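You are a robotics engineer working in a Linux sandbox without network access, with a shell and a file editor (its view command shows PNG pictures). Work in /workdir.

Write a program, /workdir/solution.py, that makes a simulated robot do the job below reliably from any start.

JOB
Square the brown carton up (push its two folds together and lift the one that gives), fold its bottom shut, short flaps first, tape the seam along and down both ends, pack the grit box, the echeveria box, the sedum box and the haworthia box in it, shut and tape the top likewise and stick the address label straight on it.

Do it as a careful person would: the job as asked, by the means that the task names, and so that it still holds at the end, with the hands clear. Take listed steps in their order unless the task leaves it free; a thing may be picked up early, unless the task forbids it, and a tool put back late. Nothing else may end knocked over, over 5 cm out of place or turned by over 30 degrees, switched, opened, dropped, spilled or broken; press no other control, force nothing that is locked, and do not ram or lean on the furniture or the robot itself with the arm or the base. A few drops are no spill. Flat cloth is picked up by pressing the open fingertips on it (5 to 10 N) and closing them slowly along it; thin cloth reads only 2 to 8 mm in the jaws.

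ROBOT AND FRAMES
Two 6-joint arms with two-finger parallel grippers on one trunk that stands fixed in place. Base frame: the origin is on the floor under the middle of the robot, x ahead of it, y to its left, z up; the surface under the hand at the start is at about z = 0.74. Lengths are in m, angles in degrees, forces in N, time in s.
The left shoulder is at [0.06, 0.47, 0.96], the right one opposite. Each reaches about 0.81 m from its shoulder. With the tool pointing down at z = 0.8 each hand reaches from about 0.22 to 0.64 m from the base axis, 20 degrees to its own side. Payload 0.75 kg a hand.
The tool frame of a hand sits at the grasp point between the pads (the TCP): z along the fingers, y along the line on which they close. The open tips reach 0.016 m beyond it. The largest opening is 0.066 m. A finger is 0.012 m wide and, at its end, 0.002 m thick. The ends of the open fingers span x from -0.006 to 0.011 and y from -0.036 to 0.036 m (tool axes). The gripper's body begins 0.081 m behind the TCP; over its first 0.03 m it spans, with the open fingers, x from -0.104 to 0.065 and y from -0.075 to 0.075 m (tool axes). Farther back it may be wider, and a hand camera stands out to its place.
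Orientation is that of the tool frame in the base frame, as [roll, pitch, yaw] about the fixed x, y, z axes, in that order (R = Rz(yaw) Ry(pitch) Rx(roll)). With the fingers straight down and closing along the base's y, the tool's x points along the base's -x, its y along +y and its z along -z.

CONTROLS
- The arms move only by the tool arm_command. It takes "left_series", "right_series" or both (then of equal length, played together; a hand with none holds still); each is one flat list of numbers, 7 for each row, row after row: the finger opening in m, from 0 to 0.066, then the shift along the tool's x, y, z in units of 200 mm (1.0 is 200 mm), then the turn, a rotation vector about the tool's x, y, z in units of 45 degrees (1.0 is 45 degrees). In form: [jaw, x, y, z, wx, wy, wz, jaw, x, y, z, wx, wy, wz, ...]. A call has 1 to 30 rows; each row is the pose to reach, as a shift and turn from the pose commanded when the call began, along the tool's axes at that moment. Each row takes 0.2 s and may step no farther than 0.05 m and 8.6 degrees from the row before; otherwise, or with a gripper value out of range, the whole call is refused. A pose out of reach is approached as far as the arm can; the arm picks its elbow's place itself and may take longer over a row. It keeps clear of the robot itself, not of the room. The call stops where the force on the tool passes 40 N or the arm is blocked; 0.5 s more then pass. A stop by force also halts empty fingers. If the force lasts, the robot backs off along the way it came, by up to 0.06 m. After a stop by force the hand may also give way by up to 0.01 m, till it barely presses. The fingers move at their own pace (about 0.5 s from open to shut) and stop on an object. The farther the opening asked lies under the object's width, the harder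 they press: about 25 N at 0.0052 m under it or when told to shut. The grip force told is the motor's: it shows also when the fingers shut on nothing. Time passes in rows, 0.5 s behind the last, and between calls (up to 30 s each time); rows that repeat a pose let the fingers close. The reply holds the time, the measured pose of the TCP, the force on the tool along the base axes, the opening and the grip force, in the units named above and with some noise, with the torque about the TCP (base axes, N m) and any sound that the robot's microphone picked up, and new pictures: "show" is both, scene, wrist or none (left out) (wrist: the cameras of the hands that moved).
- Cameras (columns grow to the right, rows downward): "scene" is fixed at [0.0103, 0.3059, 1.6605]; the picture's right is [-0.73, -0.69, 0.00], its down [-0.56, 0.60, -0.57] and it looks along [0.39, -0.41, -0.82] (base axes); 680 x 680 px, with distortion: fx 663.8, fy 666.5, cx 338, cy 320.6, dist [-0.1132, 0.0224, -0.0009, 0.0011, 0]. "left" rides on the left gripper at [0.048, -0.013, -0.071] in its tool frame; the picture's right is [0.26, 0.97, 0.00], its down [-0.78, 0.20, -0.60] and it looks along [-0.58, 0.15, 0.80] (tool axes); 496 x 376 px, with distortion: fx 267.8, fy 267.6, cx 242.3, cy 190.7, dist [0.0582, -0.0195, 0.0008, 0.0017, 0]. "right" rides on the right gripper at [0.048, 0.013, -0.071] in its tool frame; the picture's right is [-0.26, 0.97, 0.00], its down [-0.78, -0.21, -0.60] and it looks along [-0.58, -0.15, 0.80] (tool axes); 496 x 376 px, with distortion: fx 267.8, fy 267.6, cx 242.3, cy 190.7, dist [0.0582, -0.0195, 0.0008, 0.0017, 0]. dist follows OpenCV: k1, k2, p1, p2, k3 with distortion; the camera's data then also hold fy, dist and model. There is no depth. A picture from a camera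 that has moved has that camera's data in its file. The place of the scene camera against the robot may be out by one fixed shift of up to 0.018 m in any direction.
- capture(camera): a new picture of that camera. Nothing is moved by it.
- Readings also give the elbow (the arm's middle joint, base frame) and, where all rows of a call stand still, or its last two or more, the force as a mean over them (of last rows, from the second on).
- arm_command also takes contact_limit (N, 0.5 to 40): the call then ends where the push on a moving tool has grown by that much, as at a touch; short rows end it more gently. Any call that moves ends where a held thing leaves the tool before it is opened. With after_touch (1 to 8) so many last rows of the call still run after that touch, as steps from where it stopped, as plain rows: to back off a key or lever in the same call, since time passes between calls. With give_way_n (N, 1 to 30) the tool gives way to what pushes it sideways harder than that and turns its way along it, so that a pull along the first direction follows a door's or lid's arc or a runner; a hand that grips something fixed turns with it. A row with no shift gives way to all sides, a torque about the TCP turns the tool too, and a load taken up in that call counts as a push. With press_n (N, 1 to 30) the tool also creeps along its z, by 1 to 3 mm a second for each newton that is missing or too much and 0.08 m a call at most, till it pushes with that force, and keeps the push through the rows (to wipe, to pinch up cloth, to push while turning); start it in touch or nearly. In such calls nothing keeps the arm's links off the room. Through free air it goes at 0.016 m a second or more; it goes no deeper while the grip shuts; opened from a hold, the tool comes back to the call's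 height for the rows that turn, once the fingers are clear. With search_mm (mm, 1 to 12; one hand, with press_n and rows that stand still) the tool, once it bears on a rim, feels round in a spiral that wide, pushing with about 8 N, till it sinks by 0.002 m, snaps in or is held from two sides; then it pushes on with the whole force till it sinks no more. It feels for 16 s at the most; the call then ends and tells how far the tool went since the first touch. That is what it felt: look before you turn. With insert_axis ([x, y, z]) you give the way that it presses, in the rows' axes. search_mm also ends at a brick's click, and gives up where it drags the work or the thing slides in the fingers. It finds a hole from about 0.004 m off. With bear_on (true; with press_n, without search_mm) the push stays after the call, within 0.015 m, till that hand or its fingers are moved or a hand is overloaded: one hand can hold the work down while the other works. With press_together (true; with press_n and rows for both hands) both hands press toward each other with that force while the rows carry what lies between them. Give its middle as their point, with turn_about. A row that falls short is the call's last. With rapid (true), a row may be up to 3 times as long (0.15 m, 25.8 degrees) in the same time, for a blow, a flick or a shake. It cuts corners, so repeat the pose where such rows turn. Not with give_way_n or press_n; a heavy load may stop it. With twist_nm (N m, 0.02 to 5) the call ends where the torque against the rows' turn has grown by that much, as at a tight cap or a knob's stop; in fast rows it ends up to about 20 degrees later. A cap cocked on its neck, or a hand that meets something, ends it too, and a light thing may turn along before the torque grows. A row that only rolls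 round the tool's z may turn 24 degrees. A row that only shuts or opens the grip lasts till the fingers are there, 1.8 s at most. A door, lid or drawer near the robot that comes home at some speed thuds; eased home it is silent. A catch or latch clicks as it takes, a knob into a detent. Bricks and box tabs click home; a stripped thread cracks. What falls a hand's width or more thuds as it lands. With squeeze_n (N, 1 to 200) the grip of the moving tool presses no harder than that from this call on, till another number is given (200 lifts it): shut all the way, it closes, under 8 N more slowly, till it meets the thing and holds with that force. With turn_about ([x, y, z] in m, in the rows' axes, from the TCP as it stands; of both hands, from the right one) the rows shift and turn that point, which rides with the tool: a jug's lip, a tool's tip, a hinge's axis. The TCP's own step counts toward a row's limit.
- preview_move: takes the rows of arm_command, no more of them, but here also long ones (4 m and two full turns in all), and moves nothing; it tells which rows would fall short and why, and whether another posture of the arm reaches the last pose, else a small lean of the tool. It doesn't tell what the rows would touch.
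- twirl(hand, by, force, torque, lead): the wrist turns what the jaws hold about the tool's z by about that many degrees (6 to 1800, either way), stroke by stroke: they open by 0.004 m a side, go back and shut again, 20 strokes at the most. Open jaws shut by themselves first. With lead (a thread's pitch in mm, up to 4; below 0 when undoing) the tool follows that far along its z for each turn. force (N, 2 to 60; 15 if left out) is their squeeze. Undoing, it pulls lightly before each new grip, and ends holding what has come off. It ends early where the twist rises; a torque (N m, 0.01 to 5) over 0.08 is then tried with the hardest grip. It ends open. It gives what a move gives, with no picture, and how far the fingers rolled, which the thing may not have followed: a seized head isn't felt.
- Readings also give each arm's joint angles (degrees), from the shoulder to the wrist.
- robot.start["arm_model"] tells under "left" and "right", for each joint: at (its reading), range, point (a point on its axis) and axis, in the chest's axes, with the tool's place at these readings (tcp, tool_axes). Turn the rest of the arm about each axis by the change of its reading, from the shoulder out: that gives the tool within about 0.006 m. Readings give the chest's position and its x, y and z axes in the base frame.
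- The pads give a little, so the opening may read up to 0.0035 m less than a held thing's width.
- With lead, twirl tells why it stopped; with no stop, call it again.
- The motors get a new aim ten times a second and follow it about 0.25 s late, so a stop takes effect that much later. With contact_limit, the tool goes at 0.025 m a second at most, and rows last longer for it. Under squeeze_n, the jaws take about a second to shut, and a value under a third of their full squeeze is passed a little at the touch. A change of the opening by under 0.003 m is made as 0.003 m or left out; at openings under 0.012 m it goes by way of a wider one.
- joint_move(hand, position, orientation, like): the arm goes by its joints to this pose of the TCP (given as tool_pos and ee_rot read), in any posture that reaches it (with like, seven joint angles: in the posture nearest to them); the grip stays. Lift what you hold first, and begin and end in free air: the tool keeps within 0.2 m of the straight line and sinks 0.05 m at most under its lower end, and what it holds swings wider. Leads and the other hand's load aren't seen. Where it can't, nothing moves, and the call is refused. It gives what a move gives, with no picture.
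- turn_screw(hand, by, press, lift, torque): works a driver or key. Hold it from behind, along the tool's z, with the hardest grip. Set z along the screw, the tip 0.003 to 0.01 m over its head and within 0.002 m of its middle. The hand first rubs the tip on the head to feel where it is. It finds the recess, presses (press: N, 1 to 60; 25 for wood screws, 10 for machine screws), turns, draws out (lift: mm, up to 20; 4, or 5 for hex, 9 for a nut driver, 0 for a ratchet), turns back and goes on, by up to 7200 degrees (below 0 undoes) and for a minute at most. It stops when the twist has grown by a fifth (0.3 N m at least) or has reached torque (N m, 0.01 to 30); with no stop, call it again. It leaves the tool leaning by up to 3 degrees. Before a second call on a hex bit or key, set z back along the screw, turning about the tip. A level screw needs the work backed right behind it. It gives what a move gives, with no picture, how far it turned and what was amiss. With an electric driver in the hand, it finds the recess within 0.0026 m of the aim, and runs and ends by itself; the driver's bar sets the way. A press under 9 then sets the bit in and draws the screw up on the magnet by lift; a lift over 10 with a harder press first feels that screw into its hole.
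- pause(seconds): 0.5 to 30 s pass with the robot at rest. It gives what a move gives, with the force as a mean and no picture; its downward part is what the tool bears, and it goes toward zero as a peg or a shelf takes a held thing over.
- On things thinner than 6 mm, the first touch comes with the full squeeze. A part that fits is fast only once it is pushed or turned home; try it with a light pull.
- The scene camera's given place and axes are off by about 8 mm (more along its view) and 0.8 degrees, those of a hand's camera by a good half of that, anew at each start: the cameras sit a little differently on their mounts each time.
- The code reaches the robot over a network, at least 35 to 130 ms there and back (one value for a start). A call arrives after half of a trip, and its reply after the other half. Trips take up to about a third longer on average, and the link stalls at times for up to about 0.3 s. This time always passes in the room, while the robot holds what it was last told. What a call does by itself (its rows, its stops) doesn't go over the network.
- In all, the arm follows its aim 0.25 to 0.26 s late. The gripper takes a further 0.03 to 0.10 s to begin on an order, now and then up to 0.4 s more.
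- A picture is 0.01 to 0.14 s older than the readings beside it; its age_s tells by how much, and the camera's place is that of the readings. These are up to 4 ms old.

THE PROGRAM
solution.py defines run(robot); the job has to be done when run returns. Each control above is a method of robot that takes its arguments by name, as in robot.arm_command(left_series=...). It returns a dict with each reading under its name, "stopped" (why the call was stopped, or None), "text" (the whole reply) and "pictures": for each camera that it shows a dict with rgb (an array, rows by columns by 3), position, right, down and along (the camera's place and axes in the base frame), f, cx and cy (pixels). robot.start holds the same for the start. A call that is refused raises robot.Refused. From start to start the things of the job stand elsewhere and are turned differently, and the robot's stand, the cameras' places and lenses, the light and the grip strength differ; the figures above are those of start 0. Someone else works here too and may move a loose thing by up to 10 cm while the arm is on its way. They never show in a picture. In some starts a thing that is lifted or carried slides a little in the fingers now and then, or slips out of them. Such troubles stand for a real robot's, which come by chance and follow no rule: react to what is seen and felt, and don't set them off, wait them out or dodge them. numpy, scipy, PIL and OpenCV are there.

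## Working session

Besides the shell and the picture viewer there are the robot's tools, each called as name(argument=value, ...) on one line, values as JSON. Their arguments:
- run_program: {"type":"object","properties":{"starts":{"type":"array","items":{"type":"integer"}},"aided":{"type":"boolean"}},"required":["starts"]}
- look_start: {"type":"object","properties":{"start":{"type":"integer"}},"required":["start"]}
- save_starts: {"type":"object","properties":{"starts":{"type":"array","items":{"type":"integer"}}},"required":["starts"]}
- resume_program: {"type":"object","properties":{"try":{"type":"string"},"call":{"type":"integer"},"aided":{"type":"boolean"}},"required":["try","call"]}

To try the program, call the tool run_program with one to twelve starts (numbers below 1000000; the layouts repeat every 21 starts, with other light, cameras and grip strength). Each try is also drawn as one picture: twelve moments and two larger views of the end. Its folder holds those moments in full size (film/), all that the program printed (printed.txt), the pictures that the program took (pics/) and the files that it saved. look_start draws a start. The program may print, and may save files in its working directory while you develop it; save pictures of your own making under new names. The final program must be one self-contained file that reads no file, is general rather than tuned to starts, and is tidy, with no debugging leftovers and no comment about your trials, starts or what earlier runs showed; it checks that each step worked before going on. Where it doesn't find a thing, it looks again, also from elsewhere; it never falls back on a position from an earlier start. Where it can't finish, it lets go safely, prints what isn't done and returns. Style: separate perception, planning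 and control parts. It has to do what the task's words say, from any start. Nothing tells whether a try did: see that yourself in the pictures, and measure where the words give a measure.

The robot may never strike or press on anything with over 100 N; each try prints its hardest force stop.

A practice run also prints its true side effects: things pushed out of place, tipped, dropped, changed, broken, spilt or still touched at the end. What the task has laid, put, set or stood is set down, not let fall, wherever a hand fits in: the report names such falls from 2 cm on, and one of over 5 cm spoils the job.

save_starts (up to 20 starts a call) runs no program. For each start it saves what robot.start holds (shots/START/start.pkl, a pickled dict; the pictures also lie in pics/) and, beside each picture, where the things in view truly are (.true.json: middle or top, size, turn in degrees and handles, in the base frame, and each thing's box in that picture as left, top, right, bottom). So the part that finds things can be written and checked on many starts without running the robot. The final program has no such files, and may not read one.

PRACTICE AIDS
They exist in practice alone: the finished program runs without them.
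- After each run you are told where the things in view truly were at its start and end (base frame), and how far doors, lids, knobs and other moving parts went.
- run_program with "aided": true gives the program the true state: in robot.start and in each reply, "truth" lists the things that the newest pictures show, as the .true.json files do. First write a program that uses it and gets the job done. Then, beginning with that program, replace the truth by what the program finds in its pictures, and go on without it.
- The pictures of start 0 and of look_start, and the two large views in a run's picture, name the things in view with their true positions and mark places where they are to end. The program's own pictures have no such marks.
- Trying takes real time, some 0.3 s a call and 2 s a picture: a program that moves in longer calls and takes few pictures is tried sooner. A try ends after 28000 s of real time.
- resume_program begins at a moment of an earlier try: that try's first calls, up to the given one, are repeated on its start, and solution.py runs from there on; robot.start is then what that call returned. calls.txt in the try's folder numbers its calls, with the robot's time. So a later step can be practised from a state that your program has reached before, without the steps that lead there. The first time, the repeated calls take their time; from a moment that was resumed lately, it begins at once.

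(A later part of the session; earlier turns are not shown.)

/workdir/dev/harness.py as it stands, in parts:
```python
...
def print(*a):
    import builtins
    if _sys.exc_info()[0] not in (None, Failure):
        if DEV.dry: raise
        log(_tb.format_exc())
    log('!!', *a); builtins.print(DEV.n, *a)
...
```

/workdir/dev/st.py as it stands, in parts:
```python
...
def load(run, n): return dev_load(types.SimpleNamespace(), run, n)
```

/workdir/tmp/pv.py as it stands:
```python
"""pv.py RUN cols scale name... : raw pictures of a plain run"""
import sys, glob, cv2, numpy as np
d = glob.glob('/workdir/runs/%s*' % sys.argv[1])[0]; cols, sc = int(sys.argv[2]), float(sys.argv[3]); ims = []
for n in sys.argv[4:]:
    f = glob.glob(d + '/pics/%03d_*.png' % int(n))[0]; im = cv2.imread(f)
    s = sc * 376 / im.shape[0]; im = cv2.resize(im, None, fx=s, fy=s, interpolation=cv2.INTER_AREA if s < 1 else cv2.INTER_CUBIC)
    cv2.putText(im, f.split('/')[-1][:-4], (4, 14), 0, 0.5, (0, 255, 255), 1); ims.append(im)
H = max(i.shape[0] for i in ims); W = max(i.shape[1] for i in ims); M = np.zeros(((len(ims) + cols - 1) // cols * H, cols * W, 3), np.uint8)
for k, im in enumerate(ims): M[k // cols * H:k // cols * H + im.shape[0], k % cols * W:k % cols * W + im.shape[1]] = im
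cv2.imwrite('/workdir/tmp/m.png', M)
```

```bash
cd /workdir && cat src/5_job.py
```

```text
# ----------------------------------------------------------------------------
# The job
# ----------------------------------------------------------------------------

def check(condition, trouble):
    if not condition:
        raise Failure(trouble)


class Worker:
    """Moving about, looking, and keeping track of the things."""

    def __init__(self, robot):
        self.arms = Arms(robot, Calibration())
        self.scene = Scene()

    @property
    def things(self):
        return self.scene.things

    @property
    def carton(self):
        return self.scene.carton

    @property
    def rim(self):
        return self.scene.carton.rim

    def set_flaps(self, angles):
        self.scene.carton = self.carton.with_flaps(angles)

    def blocks(self, *without):
        unknown = [] if self.scene.table else [Block(vec(0.5, 0, 0.78), np.eye(3), vec(0.6, 1.6, 0.08))]
        guard = [label_guard(self.things["label"])] if "label" in self.things.keys() - without else []
        return BACKDROP + unknown + guard + self.scene.blocks(*without)

    def room(self, hand):
        return Room(self.blocks(), self.arms.spheres(OTHER[hand]))

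    def idle(self, hands=HANDS):
        """Those of the hands that neither hold nor press on anything."""
        return [hand for hand in hands
                if not self.arms.load[hand].weight and not self.arms.goal(hand).push.any()]

    def reach(self, hand, way, *without, shoo=False):
        """Bring the hand to the start of the way, in the posture that follows it best.
        With `shoo`, the other hand makes room for it."""
        q = posture_for(hand, way)
        check(q is not None, f"the {hand} arm cannot follow its way from {np.round(way[0].p, 2)}")
        if way[0].jaw != self.arms.goal(hand).jaw:
            self.arms.grip(hand, way[0].jaw, rows=1)
        other = self.arms.spheres(OTHER[hand])
        if shoo and Room([], other).gap(*self.arms.spheres(hand, q), table=False) < 0.02:
            self.park(OTHER[hand])
        self.arms.travel(hand, q, self.blocks(*without))

    def park(self, *hands):
        for hand in self.idle(hands or HANDS):
            if np.abs(self.arms.state[hand].q - PARKED[hand]).max() > 5:
                self.arms.travel(hand, PARKED[hand], self.blocks())

    def view_from(self, hand, goal):
        """The hand's view from a pose, in a list that is empty where there is no such pose."""
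        if goal is None:
            return []
        self.reach(hand, [goal], shoo=True)
        return [self.arms.view(hand)]

    def look_at(self, target, aside=0):
        """Views of a place from the idle hands and from the scene camera."""
        views = []
        for hand in self.idle():
            room = Room(self.blocks()) if self.idle([OTHER[hand]]) else self.room(hand)
            views += self.view_from(hand, best_viewpoint(hand, target, aside, room))
        return views + [self.arms.view("scene")]

    def overview(self, turn=0):
        """Views of the whole table."""
        views = []
        for hand, x, y, azimuth, dip, distance in OVERVIEWS:
            self.park(OTHER[hand])
            goal = viewpoint(vec(x, y, TABLE), azimuth + turn, dip, distance)
            if self.idle([hand]) and merit(hand, [goal], self.room(hand)) > 0:
                views += self.view_from(hand, goal)
        self.park()
        return views + [self.arms.view("scene")]

    def survey(self):
        """Calibrate the arms and the cameras, and find everything."""
        arms, scene, views, wide = self.arms, self.scene, [], []
        self.park()
        for hand in HANDS:
            for q in SURVEY[hand]:
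                arms.travel(hand, vec(*q), self.blocks())
                views.append(arms.view(hand))
                wide.append(arms.view("scene"))
            self.park(hand)
        views += [max(wide, key=lambda view: view.free.mean())] + self.overview()
        check(arms.calibration.solve(views), "the pictures share too few features to calibrate by")
        arms.calibration.balance(views)
        for hand in HANDS:
            arms.rest_here(hand)
        scene.table = find_table(views)
        for name in ("flat", "gun", "label", *reversed(BOX_SIZES)):
            if not scene.find(name, views):
                self.search(name)

    def search(self, name):
        """Look for a thing round its last place, and then all over the table."""
        if name in self.things:
            views = self.look_at(self.things[name].centre)
            if self.scene.find(name, self.scene.uncluttered(views), 0.13):
                return
        for turn in (0, 25, -25):
            if self.scene.find(name, self.scene.uncluttered(self.overview(turn))):
                return
        raise Failure(f"the {name} cannot be found")

    def see_carton(self, *others):
        """Find the carton as it is thought to be, or in one of the other states."""
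        for aside in (0, 30, -30):
            views = self.look_at(vec(*self.carton.pose[:2], TABLE + 0.1), aside)
            cover = self.scene.cover(views)
            carton, sureness = max((find_carton(cover, carton) for carton in (self.carton, *others)),
                                   key=lambda found: cover.score(found[0].plates()))
            if sureness > 1:
                self.scene.carton = carton
                for name in self.scene.update(views):
                    with suppress(Failure):
                        self.search(name)
                return views
        raise Failure("the carton cannot be found")

    def arrive(self, ways):
        """Bring the hands to the starts of their ways, with an idle one out of the way."""
        for hand in HANDS:
            if hand not in ways:
                self.park(hand)
        for k, (hand, way) in enumerate(ways.items()):
            self.reach(hand, way, shoo=k == 0)

    def shows_at(self, name, views):
        """The thing as the views show it at its known place; None if they do not."""
        seen, sureness = self.scene.refit(name, self.scene.uncluttered(views))
        stayed = is_near(pose_of(seen), pose_of(self.things[name]), 0.012, 5 if name == "flat" else 10)
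        return seen if sureness > 1 and stayed else None

    def approach(self, name, **ways):
        """Bring the hands to their ways' starts and look at the thing from there.
        False if the thing is no longer where the ways were planned for."""
        self.arrive(ways)
        planned, cameras = self.things[name], (*HANDS, "scene") if name == "flat" else ways
        if seen := self.shows_at(name, map(self.arms.view, cameras)):
            self.things[name] = planned if name == "flat" else seen
            return True
        self.search(name)
        if not is_near(pose_of(self.things[name]), pose_of(planned), 0.008, 3 if name == "flat" else 6):
            return False
        self.arrive(ways)
        return True

    def holds(self, hand, width):
        return width - 0.006 < self.arms.opening(hand) < min(width + 0.012, OPEN - 0.004)

    def let_go(self, hand, *way, jaw=OPEN):
        self.arms.grip(hand, jaw)
        self.arms.load[hand] = Load()
        self.arms.end_trail(hand)
        self.arms.move(**{hand: [replace(goal, jaw=jaw) for goal in way]}, speed=0.1)
        self.arms.end_trail(hand)


class BoxSteps(Worker):
    """Putting boxes aside and packing them."""
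    held_box = None         # the hand, the name and the grasp
    drawn = ()              # the names of the boxes that have been drawn out of nooks

    def boxes(self):
        return [name for name in BOX_SIZES if name in self.things]

    def surround(self, hand, name, grasp):
        """Bring the open fingers down round the box; False if it is no longer there."""
        arms = self.arms
        for last in (False, True):
            if not self.approach(name, **{hand: grasp.way(self.things[name])}):
                break
            way = grasp.way(self.things[name])
            arms.move(**{hand: way}, speed=0.08)
            if arms.lag(hand)[2] > -0.012 and (last or self.shows_at(name, [arms.view(hand)])):
                return True
            arms.move(**{hand: way[0]}, speed=0.08)
        return False

    def take_box(self, hand, name, grasp):
        """Lift the box; False if it was not where it had been, or did not stay in the fingers."""
        if not self.surround(hand, name, grasp):
            return False
        arms, box = self.arms, self.things[name]
        opening = arms.grip(hand, 0.0, BOX_SQUEEZE, 6)
        if opening > box.size[1] - 0.008:
            held = grasp.held(box.size)
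            arms.load[hand] = Load(1.2, held.centre, outline=held.lattice())
            self.held_box = hand, name, grasp
            arms.end_trail(hand)
            arms.move(**{hand: grasp.lift(box)}, speed=0.08)
            arms.end_trail(hand)
            if self.holds(hand, box.size[1]):
                return True
        elif abs(opening - box.size[2]) < 0.004:
            self.things[name] = on_its_side(box)
        self.held_box = None
        self.let_go(hand, grasp.way(box)[0])
        self.search(name)
        return False

    def put_box(self, way, jaw=OPEN, anyhow=False):
        """Set the held box down at the way's end, or `anyhow` where it meets something on the way.
        False if it was lost before."""
        hand, name, _ = self.held_box
        arms, way, width = self.arms, [replace(goal, jaw=0.0) for goal in way], self.things[name].size[1]
        self.reach(hand, way, name)
        if self.holds(hand, width):
            arms.move(**{hand: way[:-1]}, speed=0.1)
            if anyhow:
                arms.lower(hand, way[-1], 10)
            else:
                arms.move(**{hand: way[-1].shifted(-0.002 * UP)}, speed=0.05)
                check(arms.lag(hand)[2] > -0.015, f"the {name} box does not go down to its place")
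        else:
            way = way[:1] * 2
        held, self.held_box = self.holds(hand, width), None
        self.let_go(hand, *way[-2::-1], jaw=jaw)
        return held

    def put_box_back(self):
        if self.held_box:
            _, name, grasp = self.held_box
            self.put_box(grasp.way(self.things[name]), anyhow=True)

    def draw_out(self, name):
        """Draw a box out of its nook; False if no hand can."""
        plan = best_drawing(self.things[name], self.scene.table, Room(self.blocks(name)))
        if plan is not None and self.approach(name, **{plan[0]: plan[1]}):
            hand, way, self.things[name] = plan
            for part, speed in ((slice(2), 0.08), (slice(2, 6), 0.025), (slice(6, 7), 0.08)):
                self.arms.move(**{hand: way[part]}, speed=speed)
            self.search(name)
        return plan is not None

    def transfer(self, name, spots):
        """Take a box to the best of the rated spots, or first out of its nook; False if no hand can."""
        room = Room(self.blocks(name))
        if self.drawn.count(name) < 4 and handiness(self.things[name], room) < 0.1 and self.draw_out(name):
            self.drawn += (name,)
            return True
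        plan = best_transfer(self.things[name], spots, room)
        if plan is not None and self.take_box(plan[0], name, plan[1]):
            if self.put_box(plan[1].settled().way(plan[2])):
                self.things[name] = plan[2]
            else:
                self.search(name)
        return plan is not None

    def put_one_aside(self, area, fussy=False):
        """Take one box out of the area; if `fussy`, also from behind it, and from where it will be
        hard to take once the carton stands open. False if none is there."""
        later = Carton("upright", pose_of(WORK_PLACE), 0, SPREAD_FLAPS).plates()
        fixed = Room(self.blocks("flat", "carton", *BOX_SIZES) + later)
        for name in self.boxes():
            box = self.things[name]
            if clash(area, [box], 0.005) or fussy and (box.centre[1] < -0.1 or handiness(box, fixed) < 0.3):
                for barred in (self.blocks(name, "flat") + area + later, self.blocks(name) + [box]):
                    if self.transfer(name, spare_spots(box, self.scene.table, Room(barred))):
                        return True
        return False

    def make_way(self, box):
        """Look at the boxes anew, and put aside the one nearest to this place; False if no hand can."""
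        for other in self.boxes():
            self.search(other)
        barred = Room(self.blocks() + [replace(box, size=box.size + 0.1)])
        nearest = sorted(self.boxes(), key=lambda other: norm(self.things[other].centre - box.centre))
        return any(self.transfer(other, spare_spots(self.things[other], self.scene.table, barred))
                   for other in nearest)

    def clear(self, area):
        for _ in range(6):
            if not clash(area, [self.things[name] for name in self.boxes()], 0.005):
                return
            self.put_one_aside(area)
        raise Failure("a box stays in the way")

    def hand_over(self, name):
        """Bring a box to where the right hand can pack it, or a step nearer to that."""
        box, others, table = self.things[name], self.blocks(name), self.scene.table
        spots = handover_spots(box.size, table, Room(others))
        if not spots:
            self.see_carton()
            check(self.make_way(standing_at(HANDOVER_PLACE, box.size)), "there is no room beside the carton")
        elif not self.transfer(name, spots):
            check(self.transfer(name, spare_spots(box, table, Room(others + [box])))
                  or self.make_way(box), f"no hand can take the {name} box")

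    def pack(self, name):
        for _ in range(6):
            box, others = self.things[name], self.blocks(name)
            grasps = rated_grasps("right", box, PACKING_GRASPS, Room(others))
            if not grasps:
                self.hand_over(name)
            elif self.take_box("right", name, grasps[0][1]):
                way = packing_way(self.rim, list(BOX_SIZES).index(name), grasps[0][1].held(box.size))
                if self.is_packed(name, self.put_box(way, box.size[1] + 0.008)):
                    del self.things[name]
                    return
        raise Failure(f"the {name} box could not be packed")

    def is_packed(self, name, set_down):
        """Whether the box shows in the carton, or was set down there and shows nowhere else."""
        above = viewpoint(self.rim.at(0, 0, -0.05), self.rim.yaw + 90, 82, 0.28, 24)
        if (box_share(self.arms.view("right"), name, self.rim) > 0.42
                or box_share(*self.view_from("right", above), name, self.rim) > 0.42):
            return True
        try:
            self.search(name)
        except Failure:
            check(set_down, f"the {name} box is lost")
            return True
        return False


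class CartonSteps(BoxSteps):
    """Squaring, folding and turning the carton."""
    base = None             # where its lower wall lay when it opened

    def begin(self, **ways):
< truncated lines 336-481 >
...urther = [flap_pinch(rim, angle, 0.0) for angle in (52, 65)]
        wedge = wedge_way(rim)[:3 if max(start, self.carton.flaps[NEAR]) < 30 else 1]
        self.begin(left=enter + fold + further, right=wedge)
        arms.move(left=enter, speed=0.06)
        arms.move(right=wedge, speed=0.06)
        check(arms.grip("left", 0.0) > 0.001, "the fingers have missed the far flap")
        arms.move(left=fold, speed=0.04, spin=20)
        arms.move(right=wedge[::-1], speed=0.08)
        arms.move(left=further, speed=0.04, spin=20)
        self.set_flaps({FAR: 65})

    def fold_near_flap(self):
        """Ends with the right hand holding that flap down, and the left one free."""
        arms, rim, pinch = self.arms, self.rim, self.arms.goal("left")
        braced = not self.idle(["left"])
        near = near_flap_way(rim, min(self.carton.flaps[NEAR], 55), braced)
        self.reach("right", near, shoo=True)
        arms.move(right=near[1])
        if braced:
            arms.move(right=near[2:-1], left=[against(pinch, goal) for goal in near[2:-1]], speed=0.05)
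            arms.move(left=flap_pinch(rim, 42, 0.0), spin=20)
            self.let_go("left", flap_pinch(rim, 42, 0.02, 0.07), jaw=0.02)
        else:
            arms.move(right=near[2:-1], speed=0.05)
        self.set_flaps({FAR: 40, NEAR: 90})
        return near[-1]

    def fold_long_flaps(self):
        """Ends with the left hand holding both flaps down."""
        arms = self.arms
        self.centre_carton(taping_ways)
        if min(self.carton.flaps[FAR], self.carton.flaps[NEAR]) < 30:
            self.fold_far_flap()
        away, press = self.fold_near_flap(), seam_press_way(self.rim)
        self.reach("left", press + steady_way(self.rim), shoo=True)
        arms.move(left=press, speed=0.08)
        arms.move(right=away)
        self.set_flaps(dict.fromkeys(range(4), 90))
        views = self.look_at(self.rim.at(0, 0, -0.03))
        flaps = find_carton(self.scene.cover(views), self.carton, rigid=self.carton.taped > 0)[0].flaps
        check(abs(arms.lag("left")[2]) < 0.012 and min(flaps[FAR], flaps[NEAR]) > 70,
              "the flaps do not lie flat")
        seen, sureness = find_carton(self.scene.cover(views + [arms.view("left")]), self.carton, rigid=True)
        self.scene.carton = replace(seen if sureness > 1 else self.carton, least=(45,) * 4)

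    def turn_over(self):
        if self.carton.stance != "bottom up":
            return
        self.centre_carton()
        self.clear(WORK_AREA)
        ways, before = turning_ways(self.rim, WORK_PLACE), self.carton
        self.begin(**{hand: [goal for way in ways.values() for goal in way[hand]] for hand in HANDS})
        for name, way in ways.items():
            self.arms.move(**way, speed=0.025 if name in ("clamp", "down") else 0.07, spin=30)
        self.scene.carton = Carton("upright", pose_of(WORK_PLACE))
        views = self.see_carton()
        if tape_share(views, self.rim, -1, np.linspace(0.065, 0.085, 4)) == 0:
            self.scene.carton = replace(before, pose=self.carton.pose)
            raise Failure("the carton has not turned over")

    def spread_flaps(self):
        self.centre_carton(spreading_ways)
        arms, ways = self.arms, spreading_ways(self.rim)
        self.begin(**ways)
        arms.move(**{hand: ways[hand][1] for hand in HANDS}, speed=0.08)
        arms.lead(6, **{hand: ways[hand][2:-2] for hand in HANDS})
        arms.pause(5)
        arms.move(**{hand: ways[hand][-2:] for hand in HANDS}, speed=0.06)
        self.scene.carton = replace(self.carton, flaps=SPREAD_FLAPS)
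        self.see_carton()
        check(is_near(self.carton.pose, pose_of(WORK_PLACE), 0.045, 15), "the carton has slid round")
        check(self.carton.flaps[FAR] < -13 and self.carton.flaps[NEAR] < -25, "a long flap still stands up")


class SealingSteps(CartonSteps):
    """Taping and labelling."""
    held_gun = None         # in the tool's axes
    gun_home = None

    def take_gun(self):
        arms = self.arms
        for _ in range(4):
            if self.approach("gun", right=gun_lift(gun_grip(self.things["gun"]))[::-1]):
                up = gun_lift(gun_grip(self.things["gun"]))
                arms.move(right=up[::-1], speed=0.08)
                arms.grip("right", 0.0, rows=5)
                if self.holds("right", 0.022):
                    break
                self.let_go("right", *up[1:], jaw=0.045)
                self.search("gun")
        else:
            raise Failure("the fingers do not get hold of the tape gun")
        self.gun_home = self.gun_home or self.things["gun"]
        self.hold_gun(gripped_gun())
        arms.end_trail("right")
        arms.move(right=[replace(goal, jaw=0.0) for goal in up], speed=0.04)

    def hold_gun(self, held):
        self.held_gun = held
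        outline = np.vstack([block.lattice(0.07) for block in gun_blocks(held)])
        self.arms.load["right"] = Load(GUN_WEIGHT, held.at(*GUN_CENTRE), held.at(*ROLLER), outline)

    def check_gun(self):
        if not self.holds("right", 0.022):
            self.held_gun, self.arms.load["right"] = None, Load()
            raise Failure("the tape gun has left the hand")

    def see_held_gun(self):
        """Hold the gun up beside the carton and see how it sits in the fingers."""
        self.check_gun()
        self.arms.glide("right", gun_goal(self.held_gun, self.rim, *TAPING["bring"][0]), self.blocks("gun"))
        self.check_gun()
        views = [self.arms.view(name) for name in ("left", "scene")]
        held, sureness = find_held_gun(views, self.arms.pose("right"), gripped_gun())
        if sureness > 1:
            self.hold_gun(held)

    def roll(self, lane, stretch, speed=0.04):
        self.arms.move(right=gun_way(self.held_gun, lane, *TAPING[stretch]), speed=speed, spin=20)
        self.check_gun()

    def roll_and_feel(self, lane, stretch):
        """Roll, and return the lane as it lies by the face that the roller has come to press on."""
        self.roll(lane, stretch)
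        goal, moved = self.arms.goal("right"), 0.0
        along = unit(goal.push)
        for _ in range(3):
            step = np.clip(moved - self.arms.lag("right") @ along, -0.015, 0.02) - moved
            if abs(step) < 0.002:
                break
            moved += step
            self.arms.move(right=replace(goal, p=goal.p + moved * along), speed=0.03)
        self.check_roller()
        return replace(lane, centre=lane.centre + moved * along)

    def put_gun_back(self):
        if self.held_gun is None:
            return
        self.check_gun()
        arms, up = self.arms, gun_lift(replace(gun_grip(self.gun_home), jaw=0.0))
        for goal in (gun_goal(self.held_gun, self.rim, *TAPING["bring"][0]), up[-1]):
            arms.glide("right", goal, self.blocks("gun"))
        arms.move(right=up[:0:-1], speed=0.06)
        arms.lower("right", up[0].shifted(0.002 * UP))
        self.check_gun()
        self.let_go("right", *up[1:], jaw=0.045)
        self.things["gun"], self.gun_home, self.held_gun = self.gun_home, None, None

    def fetch_gun(self):
        """Tip a gun that has left the hand back onto its plate, and slide it home."""
        if self.gun_home is None:
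            return
        arms = self.arms
        for last in (False, False, False, True):
            self.search("gun")
            gun, room = self.things["gun"], Room(self.blocks("gun"))
            ways = homing_ways(gun, self.gun_home) if lies_flat(gun) else tipping_ways(gun, self.scene.table)
            way = next((way for way in ways if merit("right", way, room) > 0.3), None)
            if last or way is None or lies_flat(gun) and is_near(pose_of(gun), pose_of(self.gun_home), 0.03, 15):
                break
            self.arrive({"right": way})
            arms.move(right=way[1], speed=0.08)
            arms.grip("right", 0.0, rows=5)
            arms.move(right=[replace(goal, jaw=0.0) for goal in way[2:-1]], speed=0.04, spin=20)
            self.let_go("right", way[-1], jaw=way[-1].jaw)
        check(lies_flat(gun), "the tape gun stands on edge")
        self.gun_home = None

    def check_roller(self):
        check(norm(self.arms.lag("right")) < 0.013, "the gun's roller has left its way")

    def roll_tape(self):
        """Begins with the left hand holding the flaps down."""
        arms, rim = self.arms, self.rim
        pressed, steady = arms.goal("left"), steady_way(rim)
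        self.roll(rim, "bring", 0.12)
        lane = self.roll_and_feel(rim, "start")
        lane = self.roll_and_feel(lane, "climb")
        self.roll(lane, "first half")
        self.check_roller()
        arms.move(left=[pressed.shifted(0.02 * UP), pressed.shifted(rim.way(-0.02, 0.06, 0.03), jaw=0.0)]
                  + steady, speed=0.08)
        arms.leave_by("left", 0.04 * UP)
        lane = self.roll_and_feel(lane, "second half")
        for deeper in (0, 0.005):
            arms.heard = ""
            self.roll(replace(lane, centre=lane.at(deeper, 0, 0)), "descend", 0.025)
            if "rip" in arms.heard:
                break
        arms.heard = ""
        self.roll(lane, "cut")
        if "snap" not in arms.heard:
            self.roll(lane, "cut deeper")
        self.scene.carton = replace(self.carton, taped=self.carton.taped + 1)
        self.roll(lane, "leave", 0.1)
        arms.move(left=steady[::-1], speed=0.08)
        arms.trail.clear()

    def bare_stretch(self):
        """Look where tape is missing; None if nowhere."""
        views = self.see_carton()
        views += self.view_from("right", end_viewpoint(self.rim, self.room("right")))
        for end, where in ((0, "along the seam"), (-1, "down the left end"), (1, "down the right end")):
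            share = tape_share(views, self.rim, end)
            if share is not None and share <= 0.7:
                return where
        return None

    def seal(self):
        if self.carton.taped and not self.bare_stretch():
            return
        self.fetch_gun()
        self.fold_long_flaps()
        check(are_in_reach(taping_ways(self.rim)), "the carton has slid out of the gun's reach")
        self.take_gun()
        self.see_held_gun()
        try:
            self.roll_tape()
        except Failure:
            self.arms.leave_by("right", 0.08 * UP)
            raise
        self.put_gun_back()
        if where := self.bare_stretch():
            check(self.carton.taped > 2, f"the tape does not run {where}")
            print(f"Not done: the tape does not seem to run {where}.")

    def take_label(self):
        """Peel the label off; returns the ways to go on by."""
        arms, room = self.arms, Room(self.blocks("label", "feeder", "carton"))
        self.park("right")
        self.search("label")
        self.park("right")
        ways = max((label_ways(self.things["label"], self.rim, roll, twist)
                    for twist in (0, -10, -20, -30, -40) for roll in (-90, 90)),
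                   key=lambda ways: min(merit("left", sum(ways.values(), []), room), 0.5))
        self.reach("left", sum(ways.values(), []))
        arms.move(left=ways["enter"], speed=0.06)
        arms.grip("left", 0.0, rows=5)
        arms.move(left=ways["peel"], speed=0.04)
        return ways

    def stick_label(self):
        self.centre_carton()
        arms, ways, rim = self.arms, self.take_label(), self.rim
        arms.move(left=ways["bring"], speed=0.08)
        arms.move(left=ways["lay"], speed=0.03)
        self.reach("right", [label_press(rim, 0.03, 0.03, rise=0.06), label_press(rim, -0.04, 0.03)])
        arms.move(right=[label_press(rim, 0.03, 0.03, rise=0.01), label_press(rim, 0.03, 0.03)], speed=0.05)
        arms.move(left=ways["leave"], speed=0.03)
        arms.end_trail("left")
        arms.move(right=[label_press(rim, x, 0.03, rise=rise) for x, rise in
                         ((0.03, 0.012), (0, 0.012), (0, 0), (0, 0.012), (-0.038, 0.012), (-0.038, 0),
                          (-0.038, 0.06))], speed=0.05)
        views, rim = self.see_carton(), self.rim
        label, sureness = find_label(views, poses_round(rim.at(0, LABEL_SIDE, 0), 0.04, 0.005,
                                                        rim.yaw - 90 + np.arange(-30, 31, 5)),
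                                     rim.centre[2] + CARD - TABLE)
        check(sureness > 1, "the label is not on the carton")
        if abs(wrap(label.yaw - rim.yaw, 180)) < 80:
            print("The label sits askew.")


class Job(SealingSteps):
    """The steps in their order, each tried again where it fails."""

    def steps(self):
        return [("find the things", self.survey),
                ("square the carton up", self.square),
                ("stand it bottom up", self.stand),
                ("fold the short bottom flaps", self.fold_short_flaps),
                ("shut and tape the bottom", self.seal),
                ("see the tape gun home", self.fetch_gun),
                ("turn the carton over", self.turn_over),
                ("spread the top flaps", self.spread_flaps),
                *((f"pack the {name} box", partial(self.pack, name)) for name in BOX_SIZES),
                ("see where the carton stands", self.see_carton),
                ("fold the short top flaps", self.fold_short_flaps),
                ("shut and tape the top", self.seal),
                ("stick the label on", self.stick_label),
                ("see the tape gun home", self.fetch_gun),
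                ("take the hands away", self.park)]

    def withdraw(self):
        """Back out of whatever the hands are at, and put back what they hold."""
        for action in (self.arms.retrace, self.put_box_back, self.put_gun_back, self.park):
            try:
                action()
            except Exception as failure:
                print(f"While backing out, {failure}.")

    def review(self):
        """See how things stand after a failure, with empty hands."""
        self.put_box_back()
        self.put_gun_back()
        if self.carton:
            stood = Carton("bottom up", pose_of(WORK_PLACE), self.carton.skew)
            self.see_carton(*[stood] * (self.carton.stance == "lying"))
        elif "flat" in self.things:
            self.search("flat")

    def attempt(self, what, step, tries=6):
        """A thing that slips out of the fingers uses up only half a try."""
        spent = 0
        while spent < tries:
            self.arms.trail.clear()
            try:
                if spent:
                    self.review()
                step()
                return True
            except Exception as failure:
                print(f"Could not {what}: {failure}.")
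                spent += 0.5 if "left the tool" in str(failure) else 1
                self.withdraw()
        return False


def run(robot):
    job = Job(robot)
    steps = job.steps()
    while steps and job.attempt(*steps[0]):
        del steps[0]
    print("Not done: " + "; ".join(what for what, _ in steps) + "." if steps else "The job is done.")
```

```bash
cd /workdir && cat runs/098_start87/pics/1003_right.json | head -c 900; echo; head -3 runs/098_start87/calls.txt; ./py tmp/pv.py 098_start87 4 0.85 511 527 1066 1077 1088 1104 1231 1276 1282 1292 1319 1324
```

```text
{"position": [0.4434, -0.2072, 1.043], "right": [-0.8701, -0.4919, 0.0323], "down": [-0.4145, 0.7656, 0.4919], "along": [-0.2667, 0.4146, -0.87], "f": 267.8, "cx": 242.3, "cy": 190.7, "fy": 267.6, "dist": [0.0582, -0.0195, 0.0008, 0.0017, 0], "model": "radial", "age_s": 0.072}
1 1.2 s joint_move
2 2.3 s joint_move
3 3.5 s joint_move
```

View /workdir/tmp/m.png

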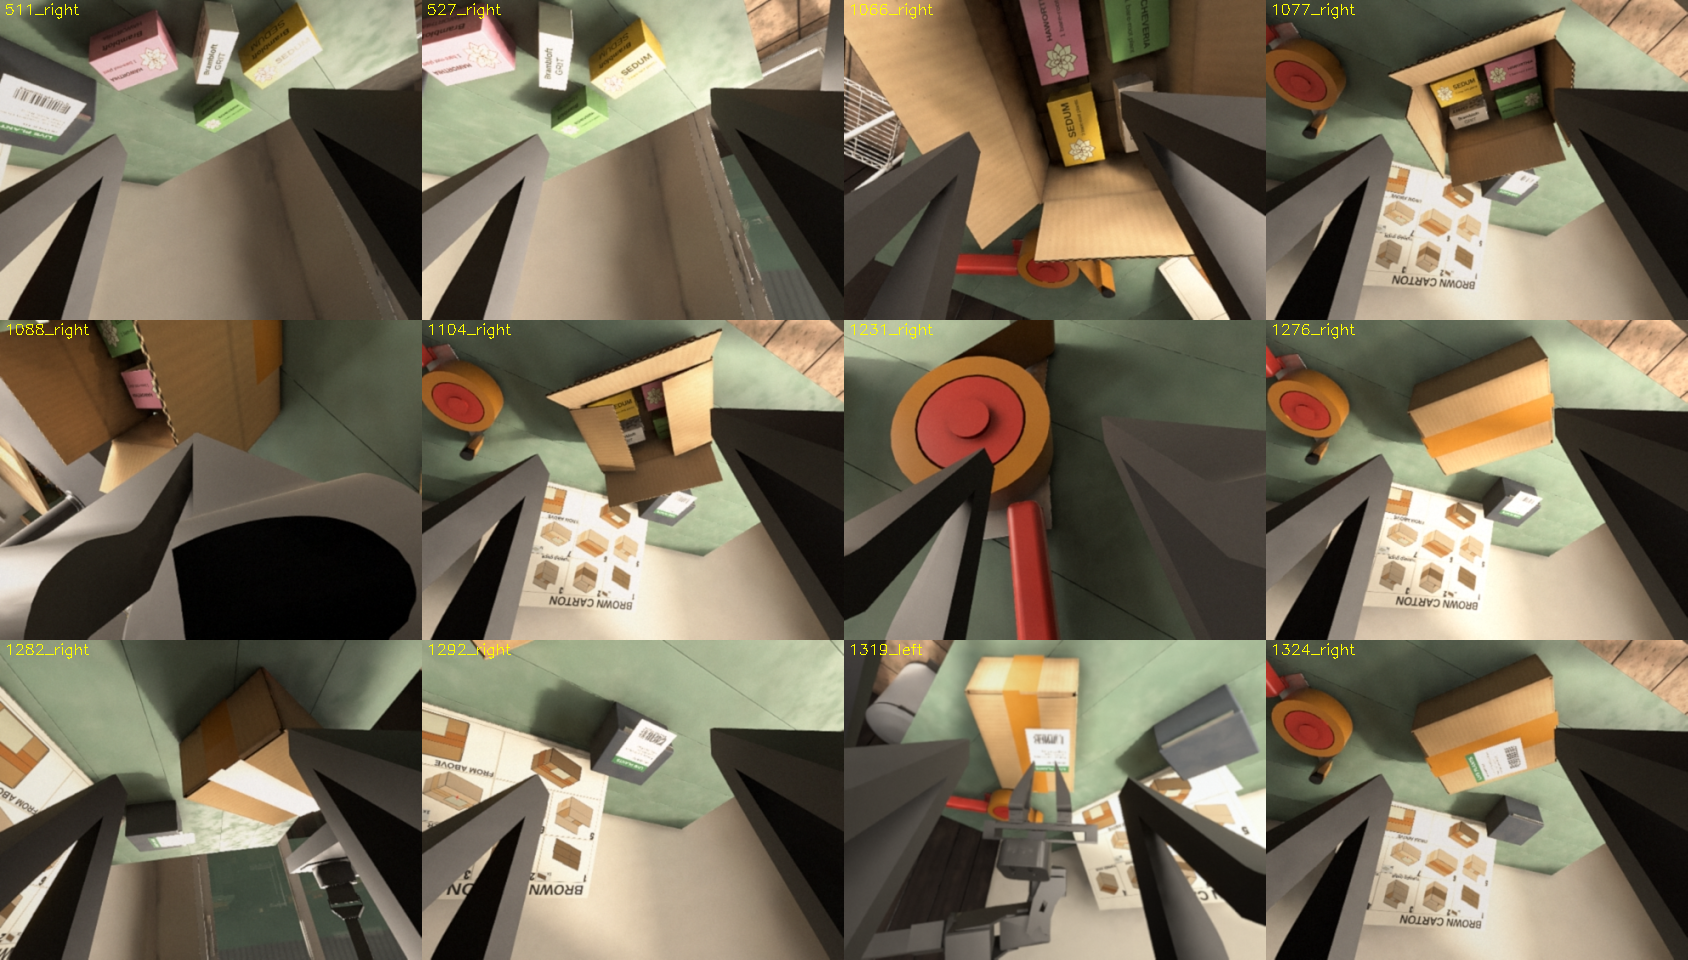

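```bash
cd /workdir && cat runs/098_start87/pics/1282_right.json | cut -c1-200; echo; cat runs/098_start87/pics/1066_right.json | cut -c1-200; echo; cat runs/098_start87/pics/1077_right.json | cut -c1-200; echo; grep -n "def end_viewpoint" -A14 src/*.py
cat > tmp/proof.py <<'E'
"""proof.py RUN start... : per start: bottom (left, right end), packed, top (left, right end), label"""
import sys, glob, json, cv2, numpy as np, os
rows = []
for s in sys.argv[2:]:
    d = '/workdir/runs/%s_start%s/pics/' % (sys.argv[1], s)
    pics = sorted(((int(os.path.basename(f).split('_')[0]), os.path.basename(f).split('_')[1][:-4], f) for f in glob.glob(d + '*.png')))
    meta = [json.load(open(f[:-4] + '.json')) for _, _, f in pics]
    ends = [k for k in range(3, len(pics)) if [p[1] for p in pics[k - 3:k + 1]] == ['left', 'right', 'scene', 'right'] and pics[k][0] > 250
            and meta[k]['along'][1] > 0.35 and meta[k]['along'][2] > -0.8 and meta[k]['position'][1] < -0.25]
    ins = [k for k in range(len(pics)) if pics[k][1] == 'right' and meta[k]['along'][2] < -0.95 and ends and k < ends[-1]]
    def packed():
        best = None
        for k in range(len(pics)):
            if pics[k][1] != 'right' or k < ends[0] or pics[k + 1][1] != 'scene' if k + 1 < len(pics) else True: continue
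            if k < ends[-1] and ins and k > max(i for i in ins if pics[i][0] < pics[ends[-1]][0] - 90): return k
        return 0
    mid = [k for k in ends if pics[k][0] < 0.6 * pics[-1][0]]
    b, t = (mid or ends)[-1], ends[-1]
    last = max(k for k in range(len(pics)) if pics[k][1] == 'right')
    print(s, [pics[k][0] for k in ends])
    row = []
    for k in (b - 3, b, packed(), t - 3, t, last):
        im = cv2.resize(cv2.imread(pics[k][2]), (330, 250), interpolation=cv2.INTER_AREA)
        cv2.putText(im, '%s:%d' % (s, pics[k][0]), (4, 14), 0, 0.5, (0, 255, 255), 1); row.append(im)
    rows.append(np.hstack(row))
cv2.imwrite('/workdir/tmp/m.png', np.vstack(rows))
E
./py tmp/proof.py 098 118 81 82 83
```

```text
{"position": [0.5377, -0.4576, 0.9995], "right": [-0.9925, 0.0462, 0.1134], "down": [0.1216, 0.479, 0.8693], "along": [-0.0141, 0.8766, -0.481], "f": 267.8, "cx": 242.3, "cy": 190.7, "fy": 267.6, "dis

{"position": [0.3725, -0.1, 1.0396], "right": [0.8672, 0.4904, -0.0873], "down": [0.4552, -0.7093, 0.5382], "along": [0.202, -0.5064, -0.8382], "f": 267.8, "cx": 242.3, "cy": 190.7, "fy": 267.6, "dist

{"position": [0.2326, -0.2944, 1.1824], "right": [-0.4443, 0.8948, 0.0456], "down": [0.6164, 0.2684, 0.7403], "along": [0.6502, 0.357, -0.6707], "f": 267.8, "cx": 242.3, "cy": 190.7, "fy": 267.6, "dis

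src/3b_plans.py:398:def end_viewpoint(rim, room):
src/3b_plans.py-399-    """A pose from which the right hand sees the right end wall; None if there is none."""
src/3b_plans.py-400-    goals = (viewpoint(rim.at(LENGTH / 2, 0, -0.03), rim.yaw + turn, dip, distance, 24)
src/3b_plans.py-401-             for dip in (40, 52) for turn in (145, 130) for distance in (0.3, 0.24))
src/3b_plans.py-402-    return next((goal for goal in goals if merit("right", [goal], room) >= 1), None)
src/3b_plans.py-403-
src/3b_plans.py-404-
src/3b_plans.py-405-def turning_ways(rim, place):
src/3b_plans.py-406-    """The ways of both hands to clamp the carton's end walls, turn it over and set it down.
src/3b_plans.py-407-    The open left fingers roll it and the shut right ones are its pivot. The left ones hold
src/3b_plans.py-408-    only while they are nearly square to the wall, so it is first slid to where the wrist has room."""
src/3b_plans.py-409-    start, home = rim.at(0, 0, -0.06), place.at(0, 0, 0.063)
src/3b_plans.py-410-    aside, high, low = (place.at(0.065, 0, z) for z in (start[2] - TABLE, 0.18, 0.063))
src/3b_plans.py-411-
src/3b_plans.py-412-    def clamp(centre, yaw, roll, lean, away=0.0):
118 [454, 516, 879, 940]
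81 [416, 796]
82 [355, 418, 744, 804]
83 [374, 436, 756, 816]
```

View /workdir/tmp/m.png

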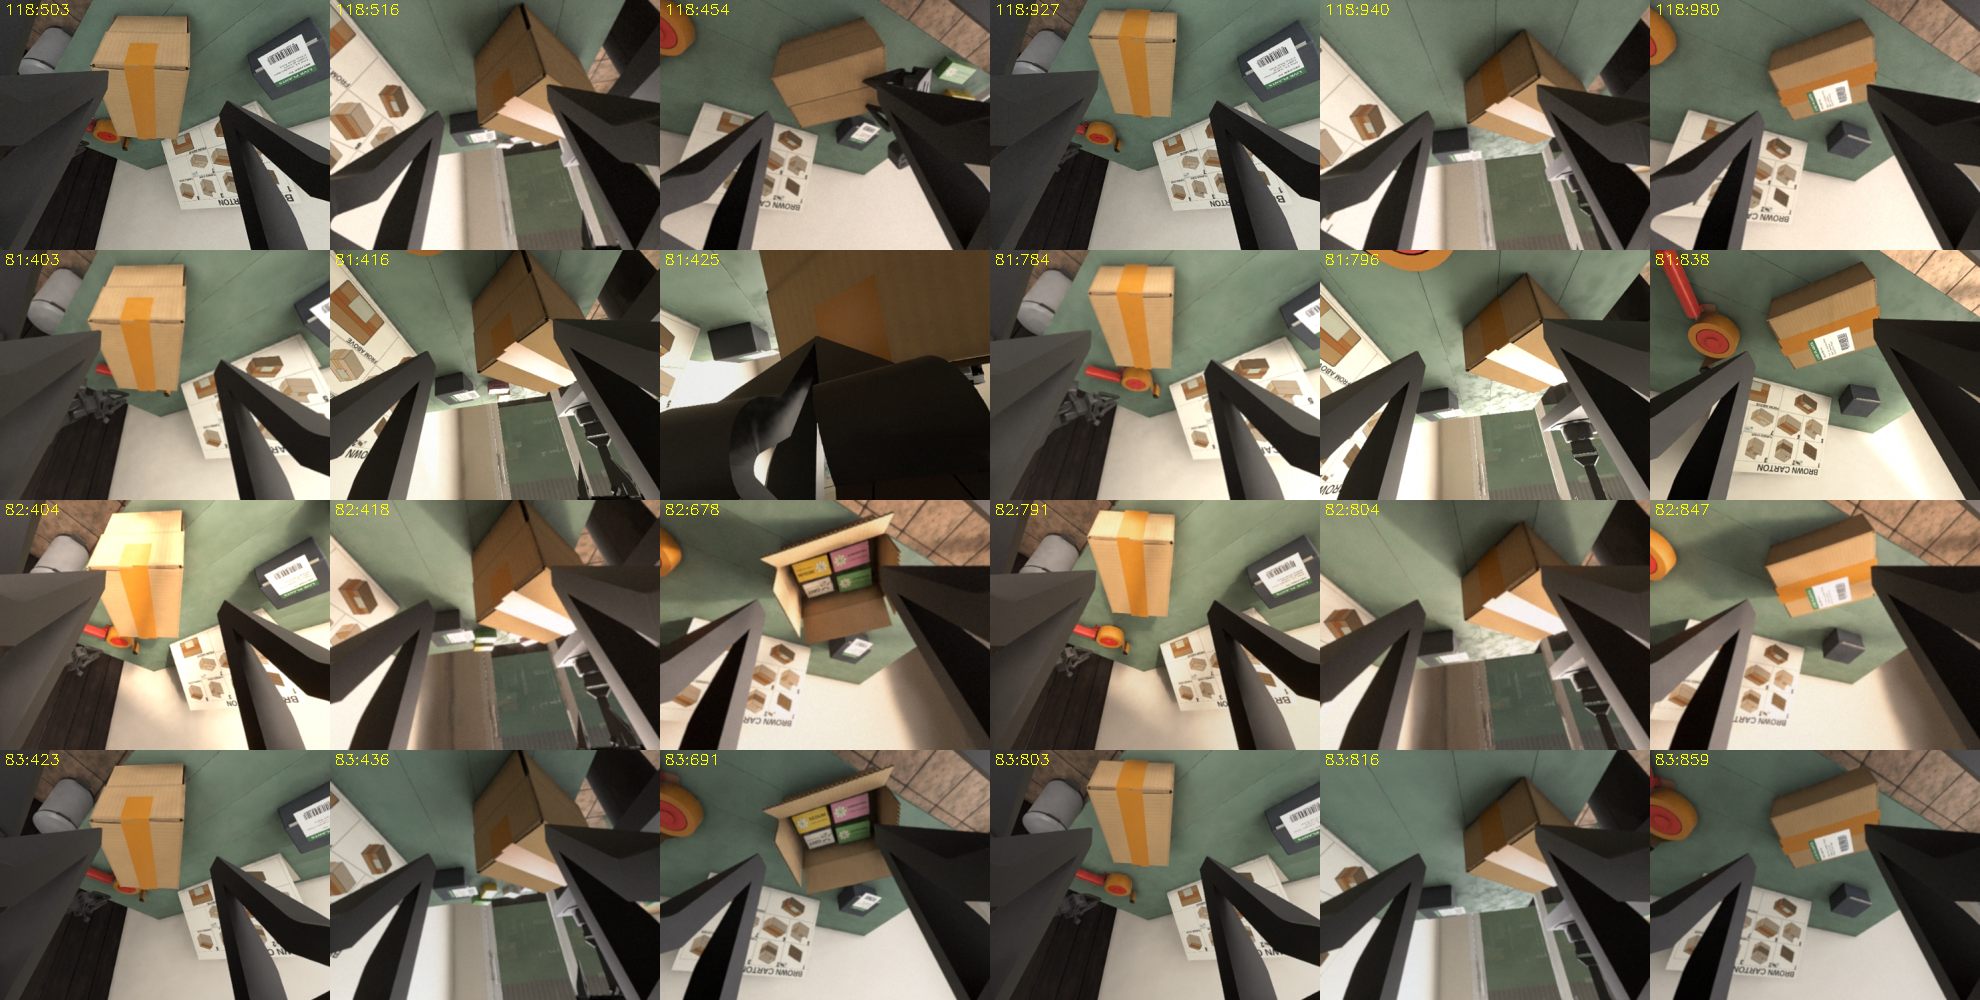

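```bash
cd /workdir && ./py - <<'E'
s = open('tmp/proof.py').read()
a = s.index("    def packed():"); b = s.index("    mid = ")
s = s[:a] + '''    def packed():
        wide = [k for k in range(len(pics) - 1) if pics[k][1] == 'right' and pics[k + 1][1] == 'scene' and b < k < t]
        def pink(k):
            im = cv2.imread(pics[k][2])[40:200, 150:340].astype(float) + 1
            return ((im[..., 2] > 1.25 * im[..., 1]) & (im[..., 0] > 1.02 * im[..., 1]) & (im[..., 2] > 60)).sum()
        return max(wide[::-1][:8], key=pink)
''' + s[b:]
open('tmp/proof.py', 'w').write(s)
E
./py tmp/proof.py 098 118 81 85 87 90 91
```

```text
118 [454, 516, 879, 940]
81 [416, 796]
85 [426, 489, 873, 933]
87 [336, 398, 1143, 1282]
90 [324, 388, 752, 813]
91 [441, 841]
```

View /workdir/tmp/m.png

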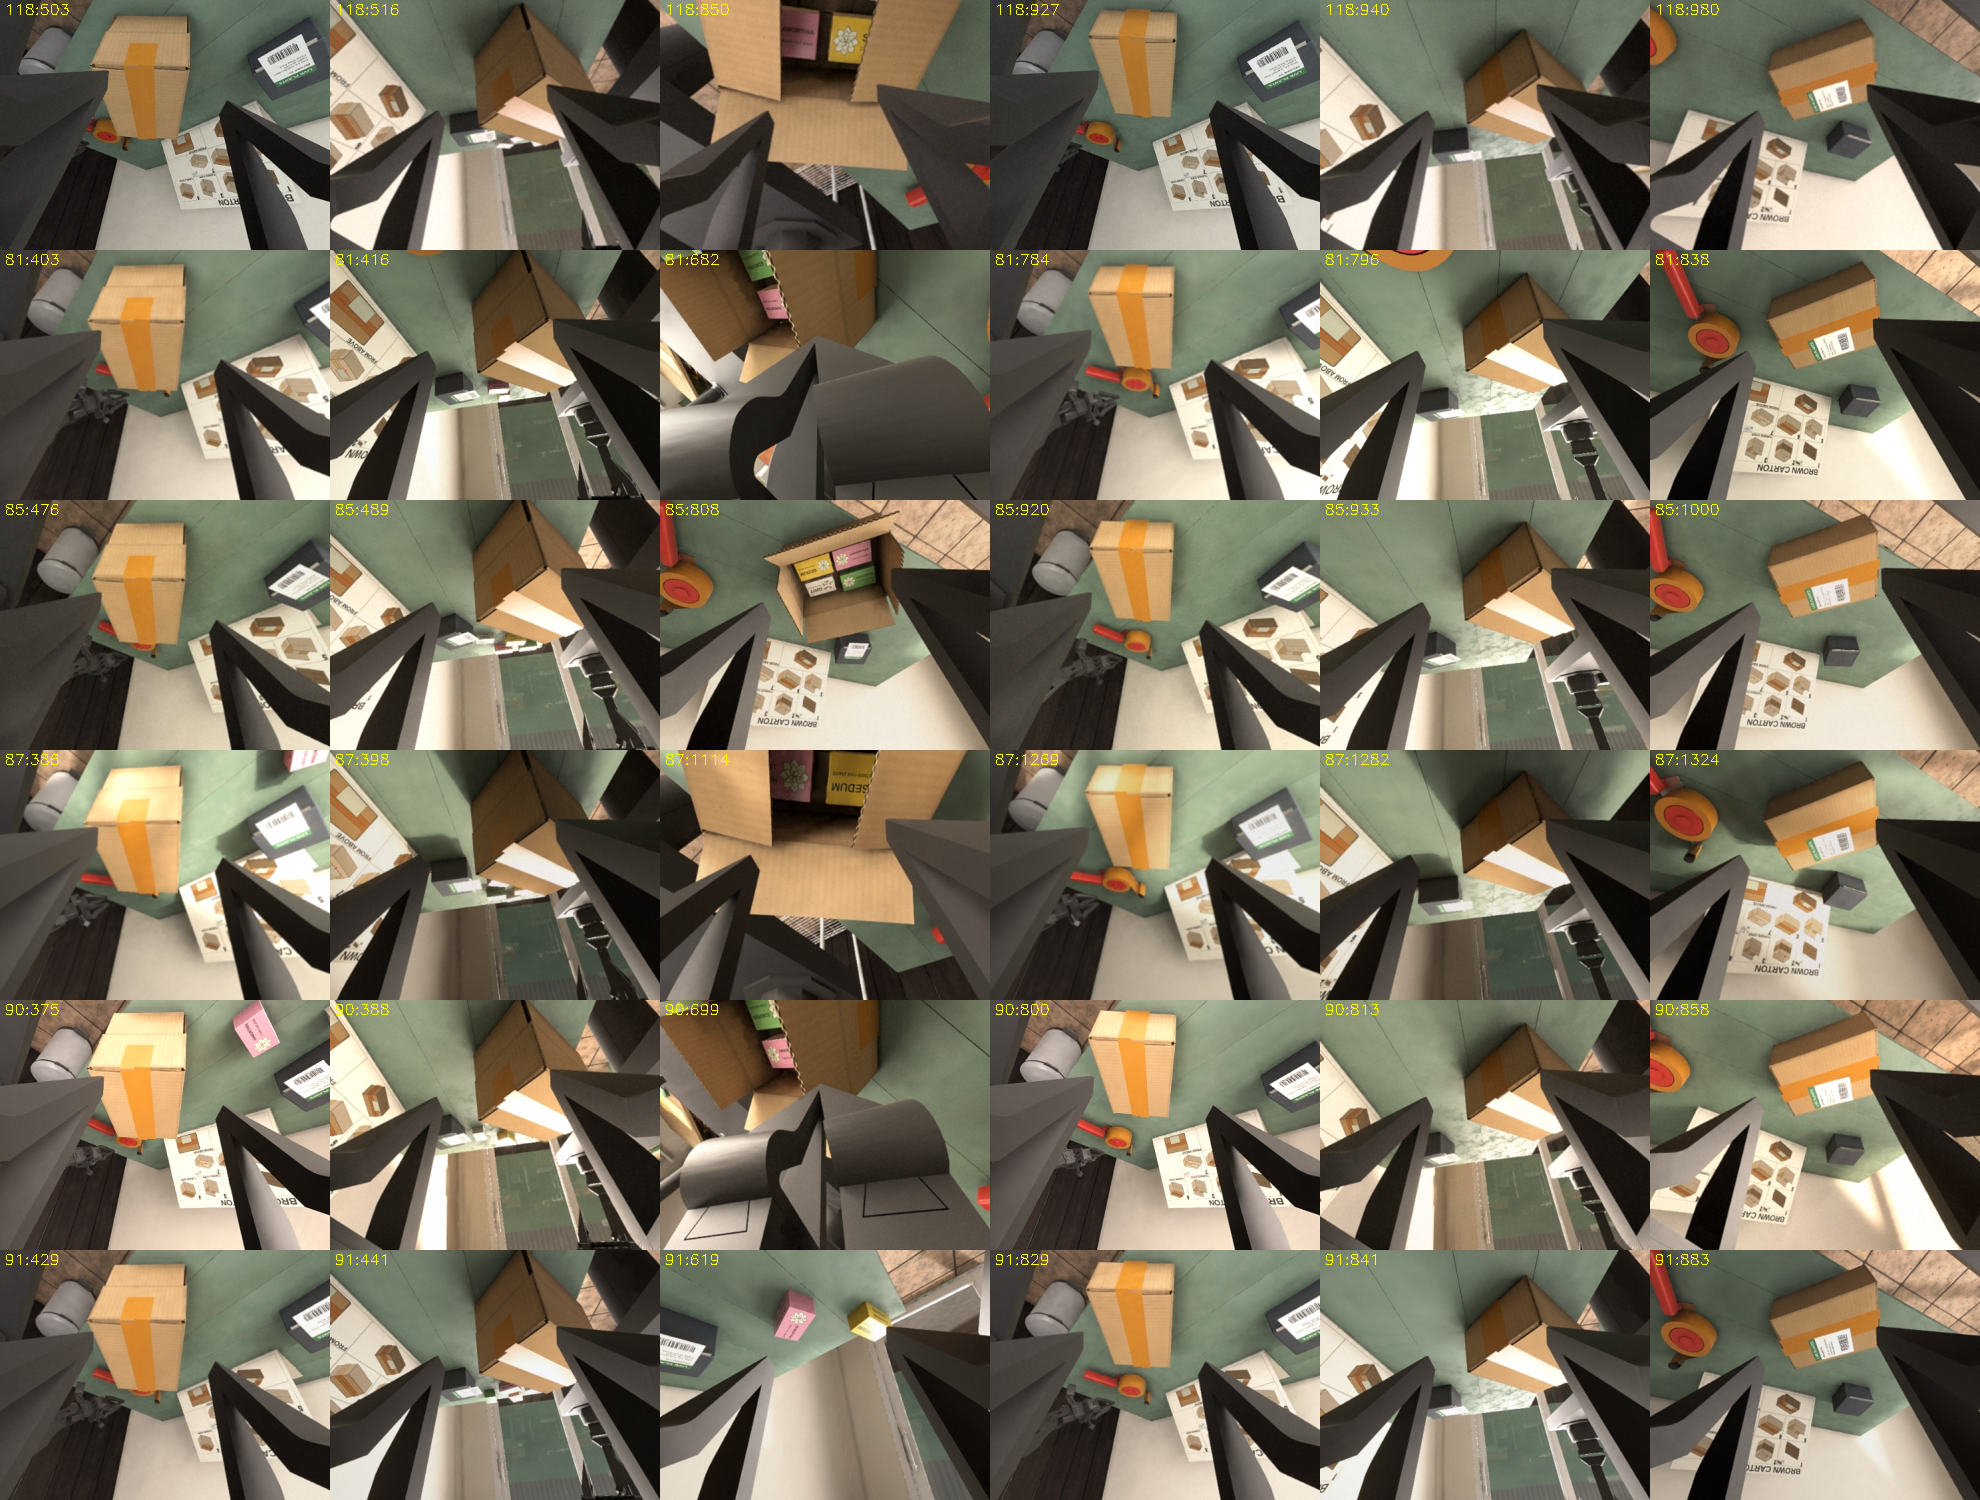

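```bash
cd /workdir && ./py - <<'E'
s = open('tmp/proof.py').read()
s = s.replace("and b < k < t]", "and b < k < t\n                and meta[k]['position'][2] > 1.1 and meta[k]['position'][0] < 0.3 and meta[k]['position'][1] < -0.2]")
s = s.replace("wide[::-1][:8]", "wide[::-1][:6]")
s = s.replace("cv2.imwrite('/workdir/tmp/m.png', np.vstack(rows))", "cv2.imwrite('/workdir/tmp/m.png', np.vstack(rows)); cv2.imwrite('/workdir/tmp/m2.png', np.hstack([r[:, 660:990] for r in rows]))")
open('tmp/proof.py', 'w').write(s)
E
./py tmp/proof.py 098 118 81 90 91; awk 'length>112 {print NR": "$0}' solution.py
```

```text
118 [454, 516, 879, 940]
81 [416, 796]
90 [324, 388, 752, 813]
91 [441, 841]
2826:             if last or way is None or lies_flat(gun) and is_near(pose_of(gun), pose_of(self.gun_home), 0.03, 15):
```

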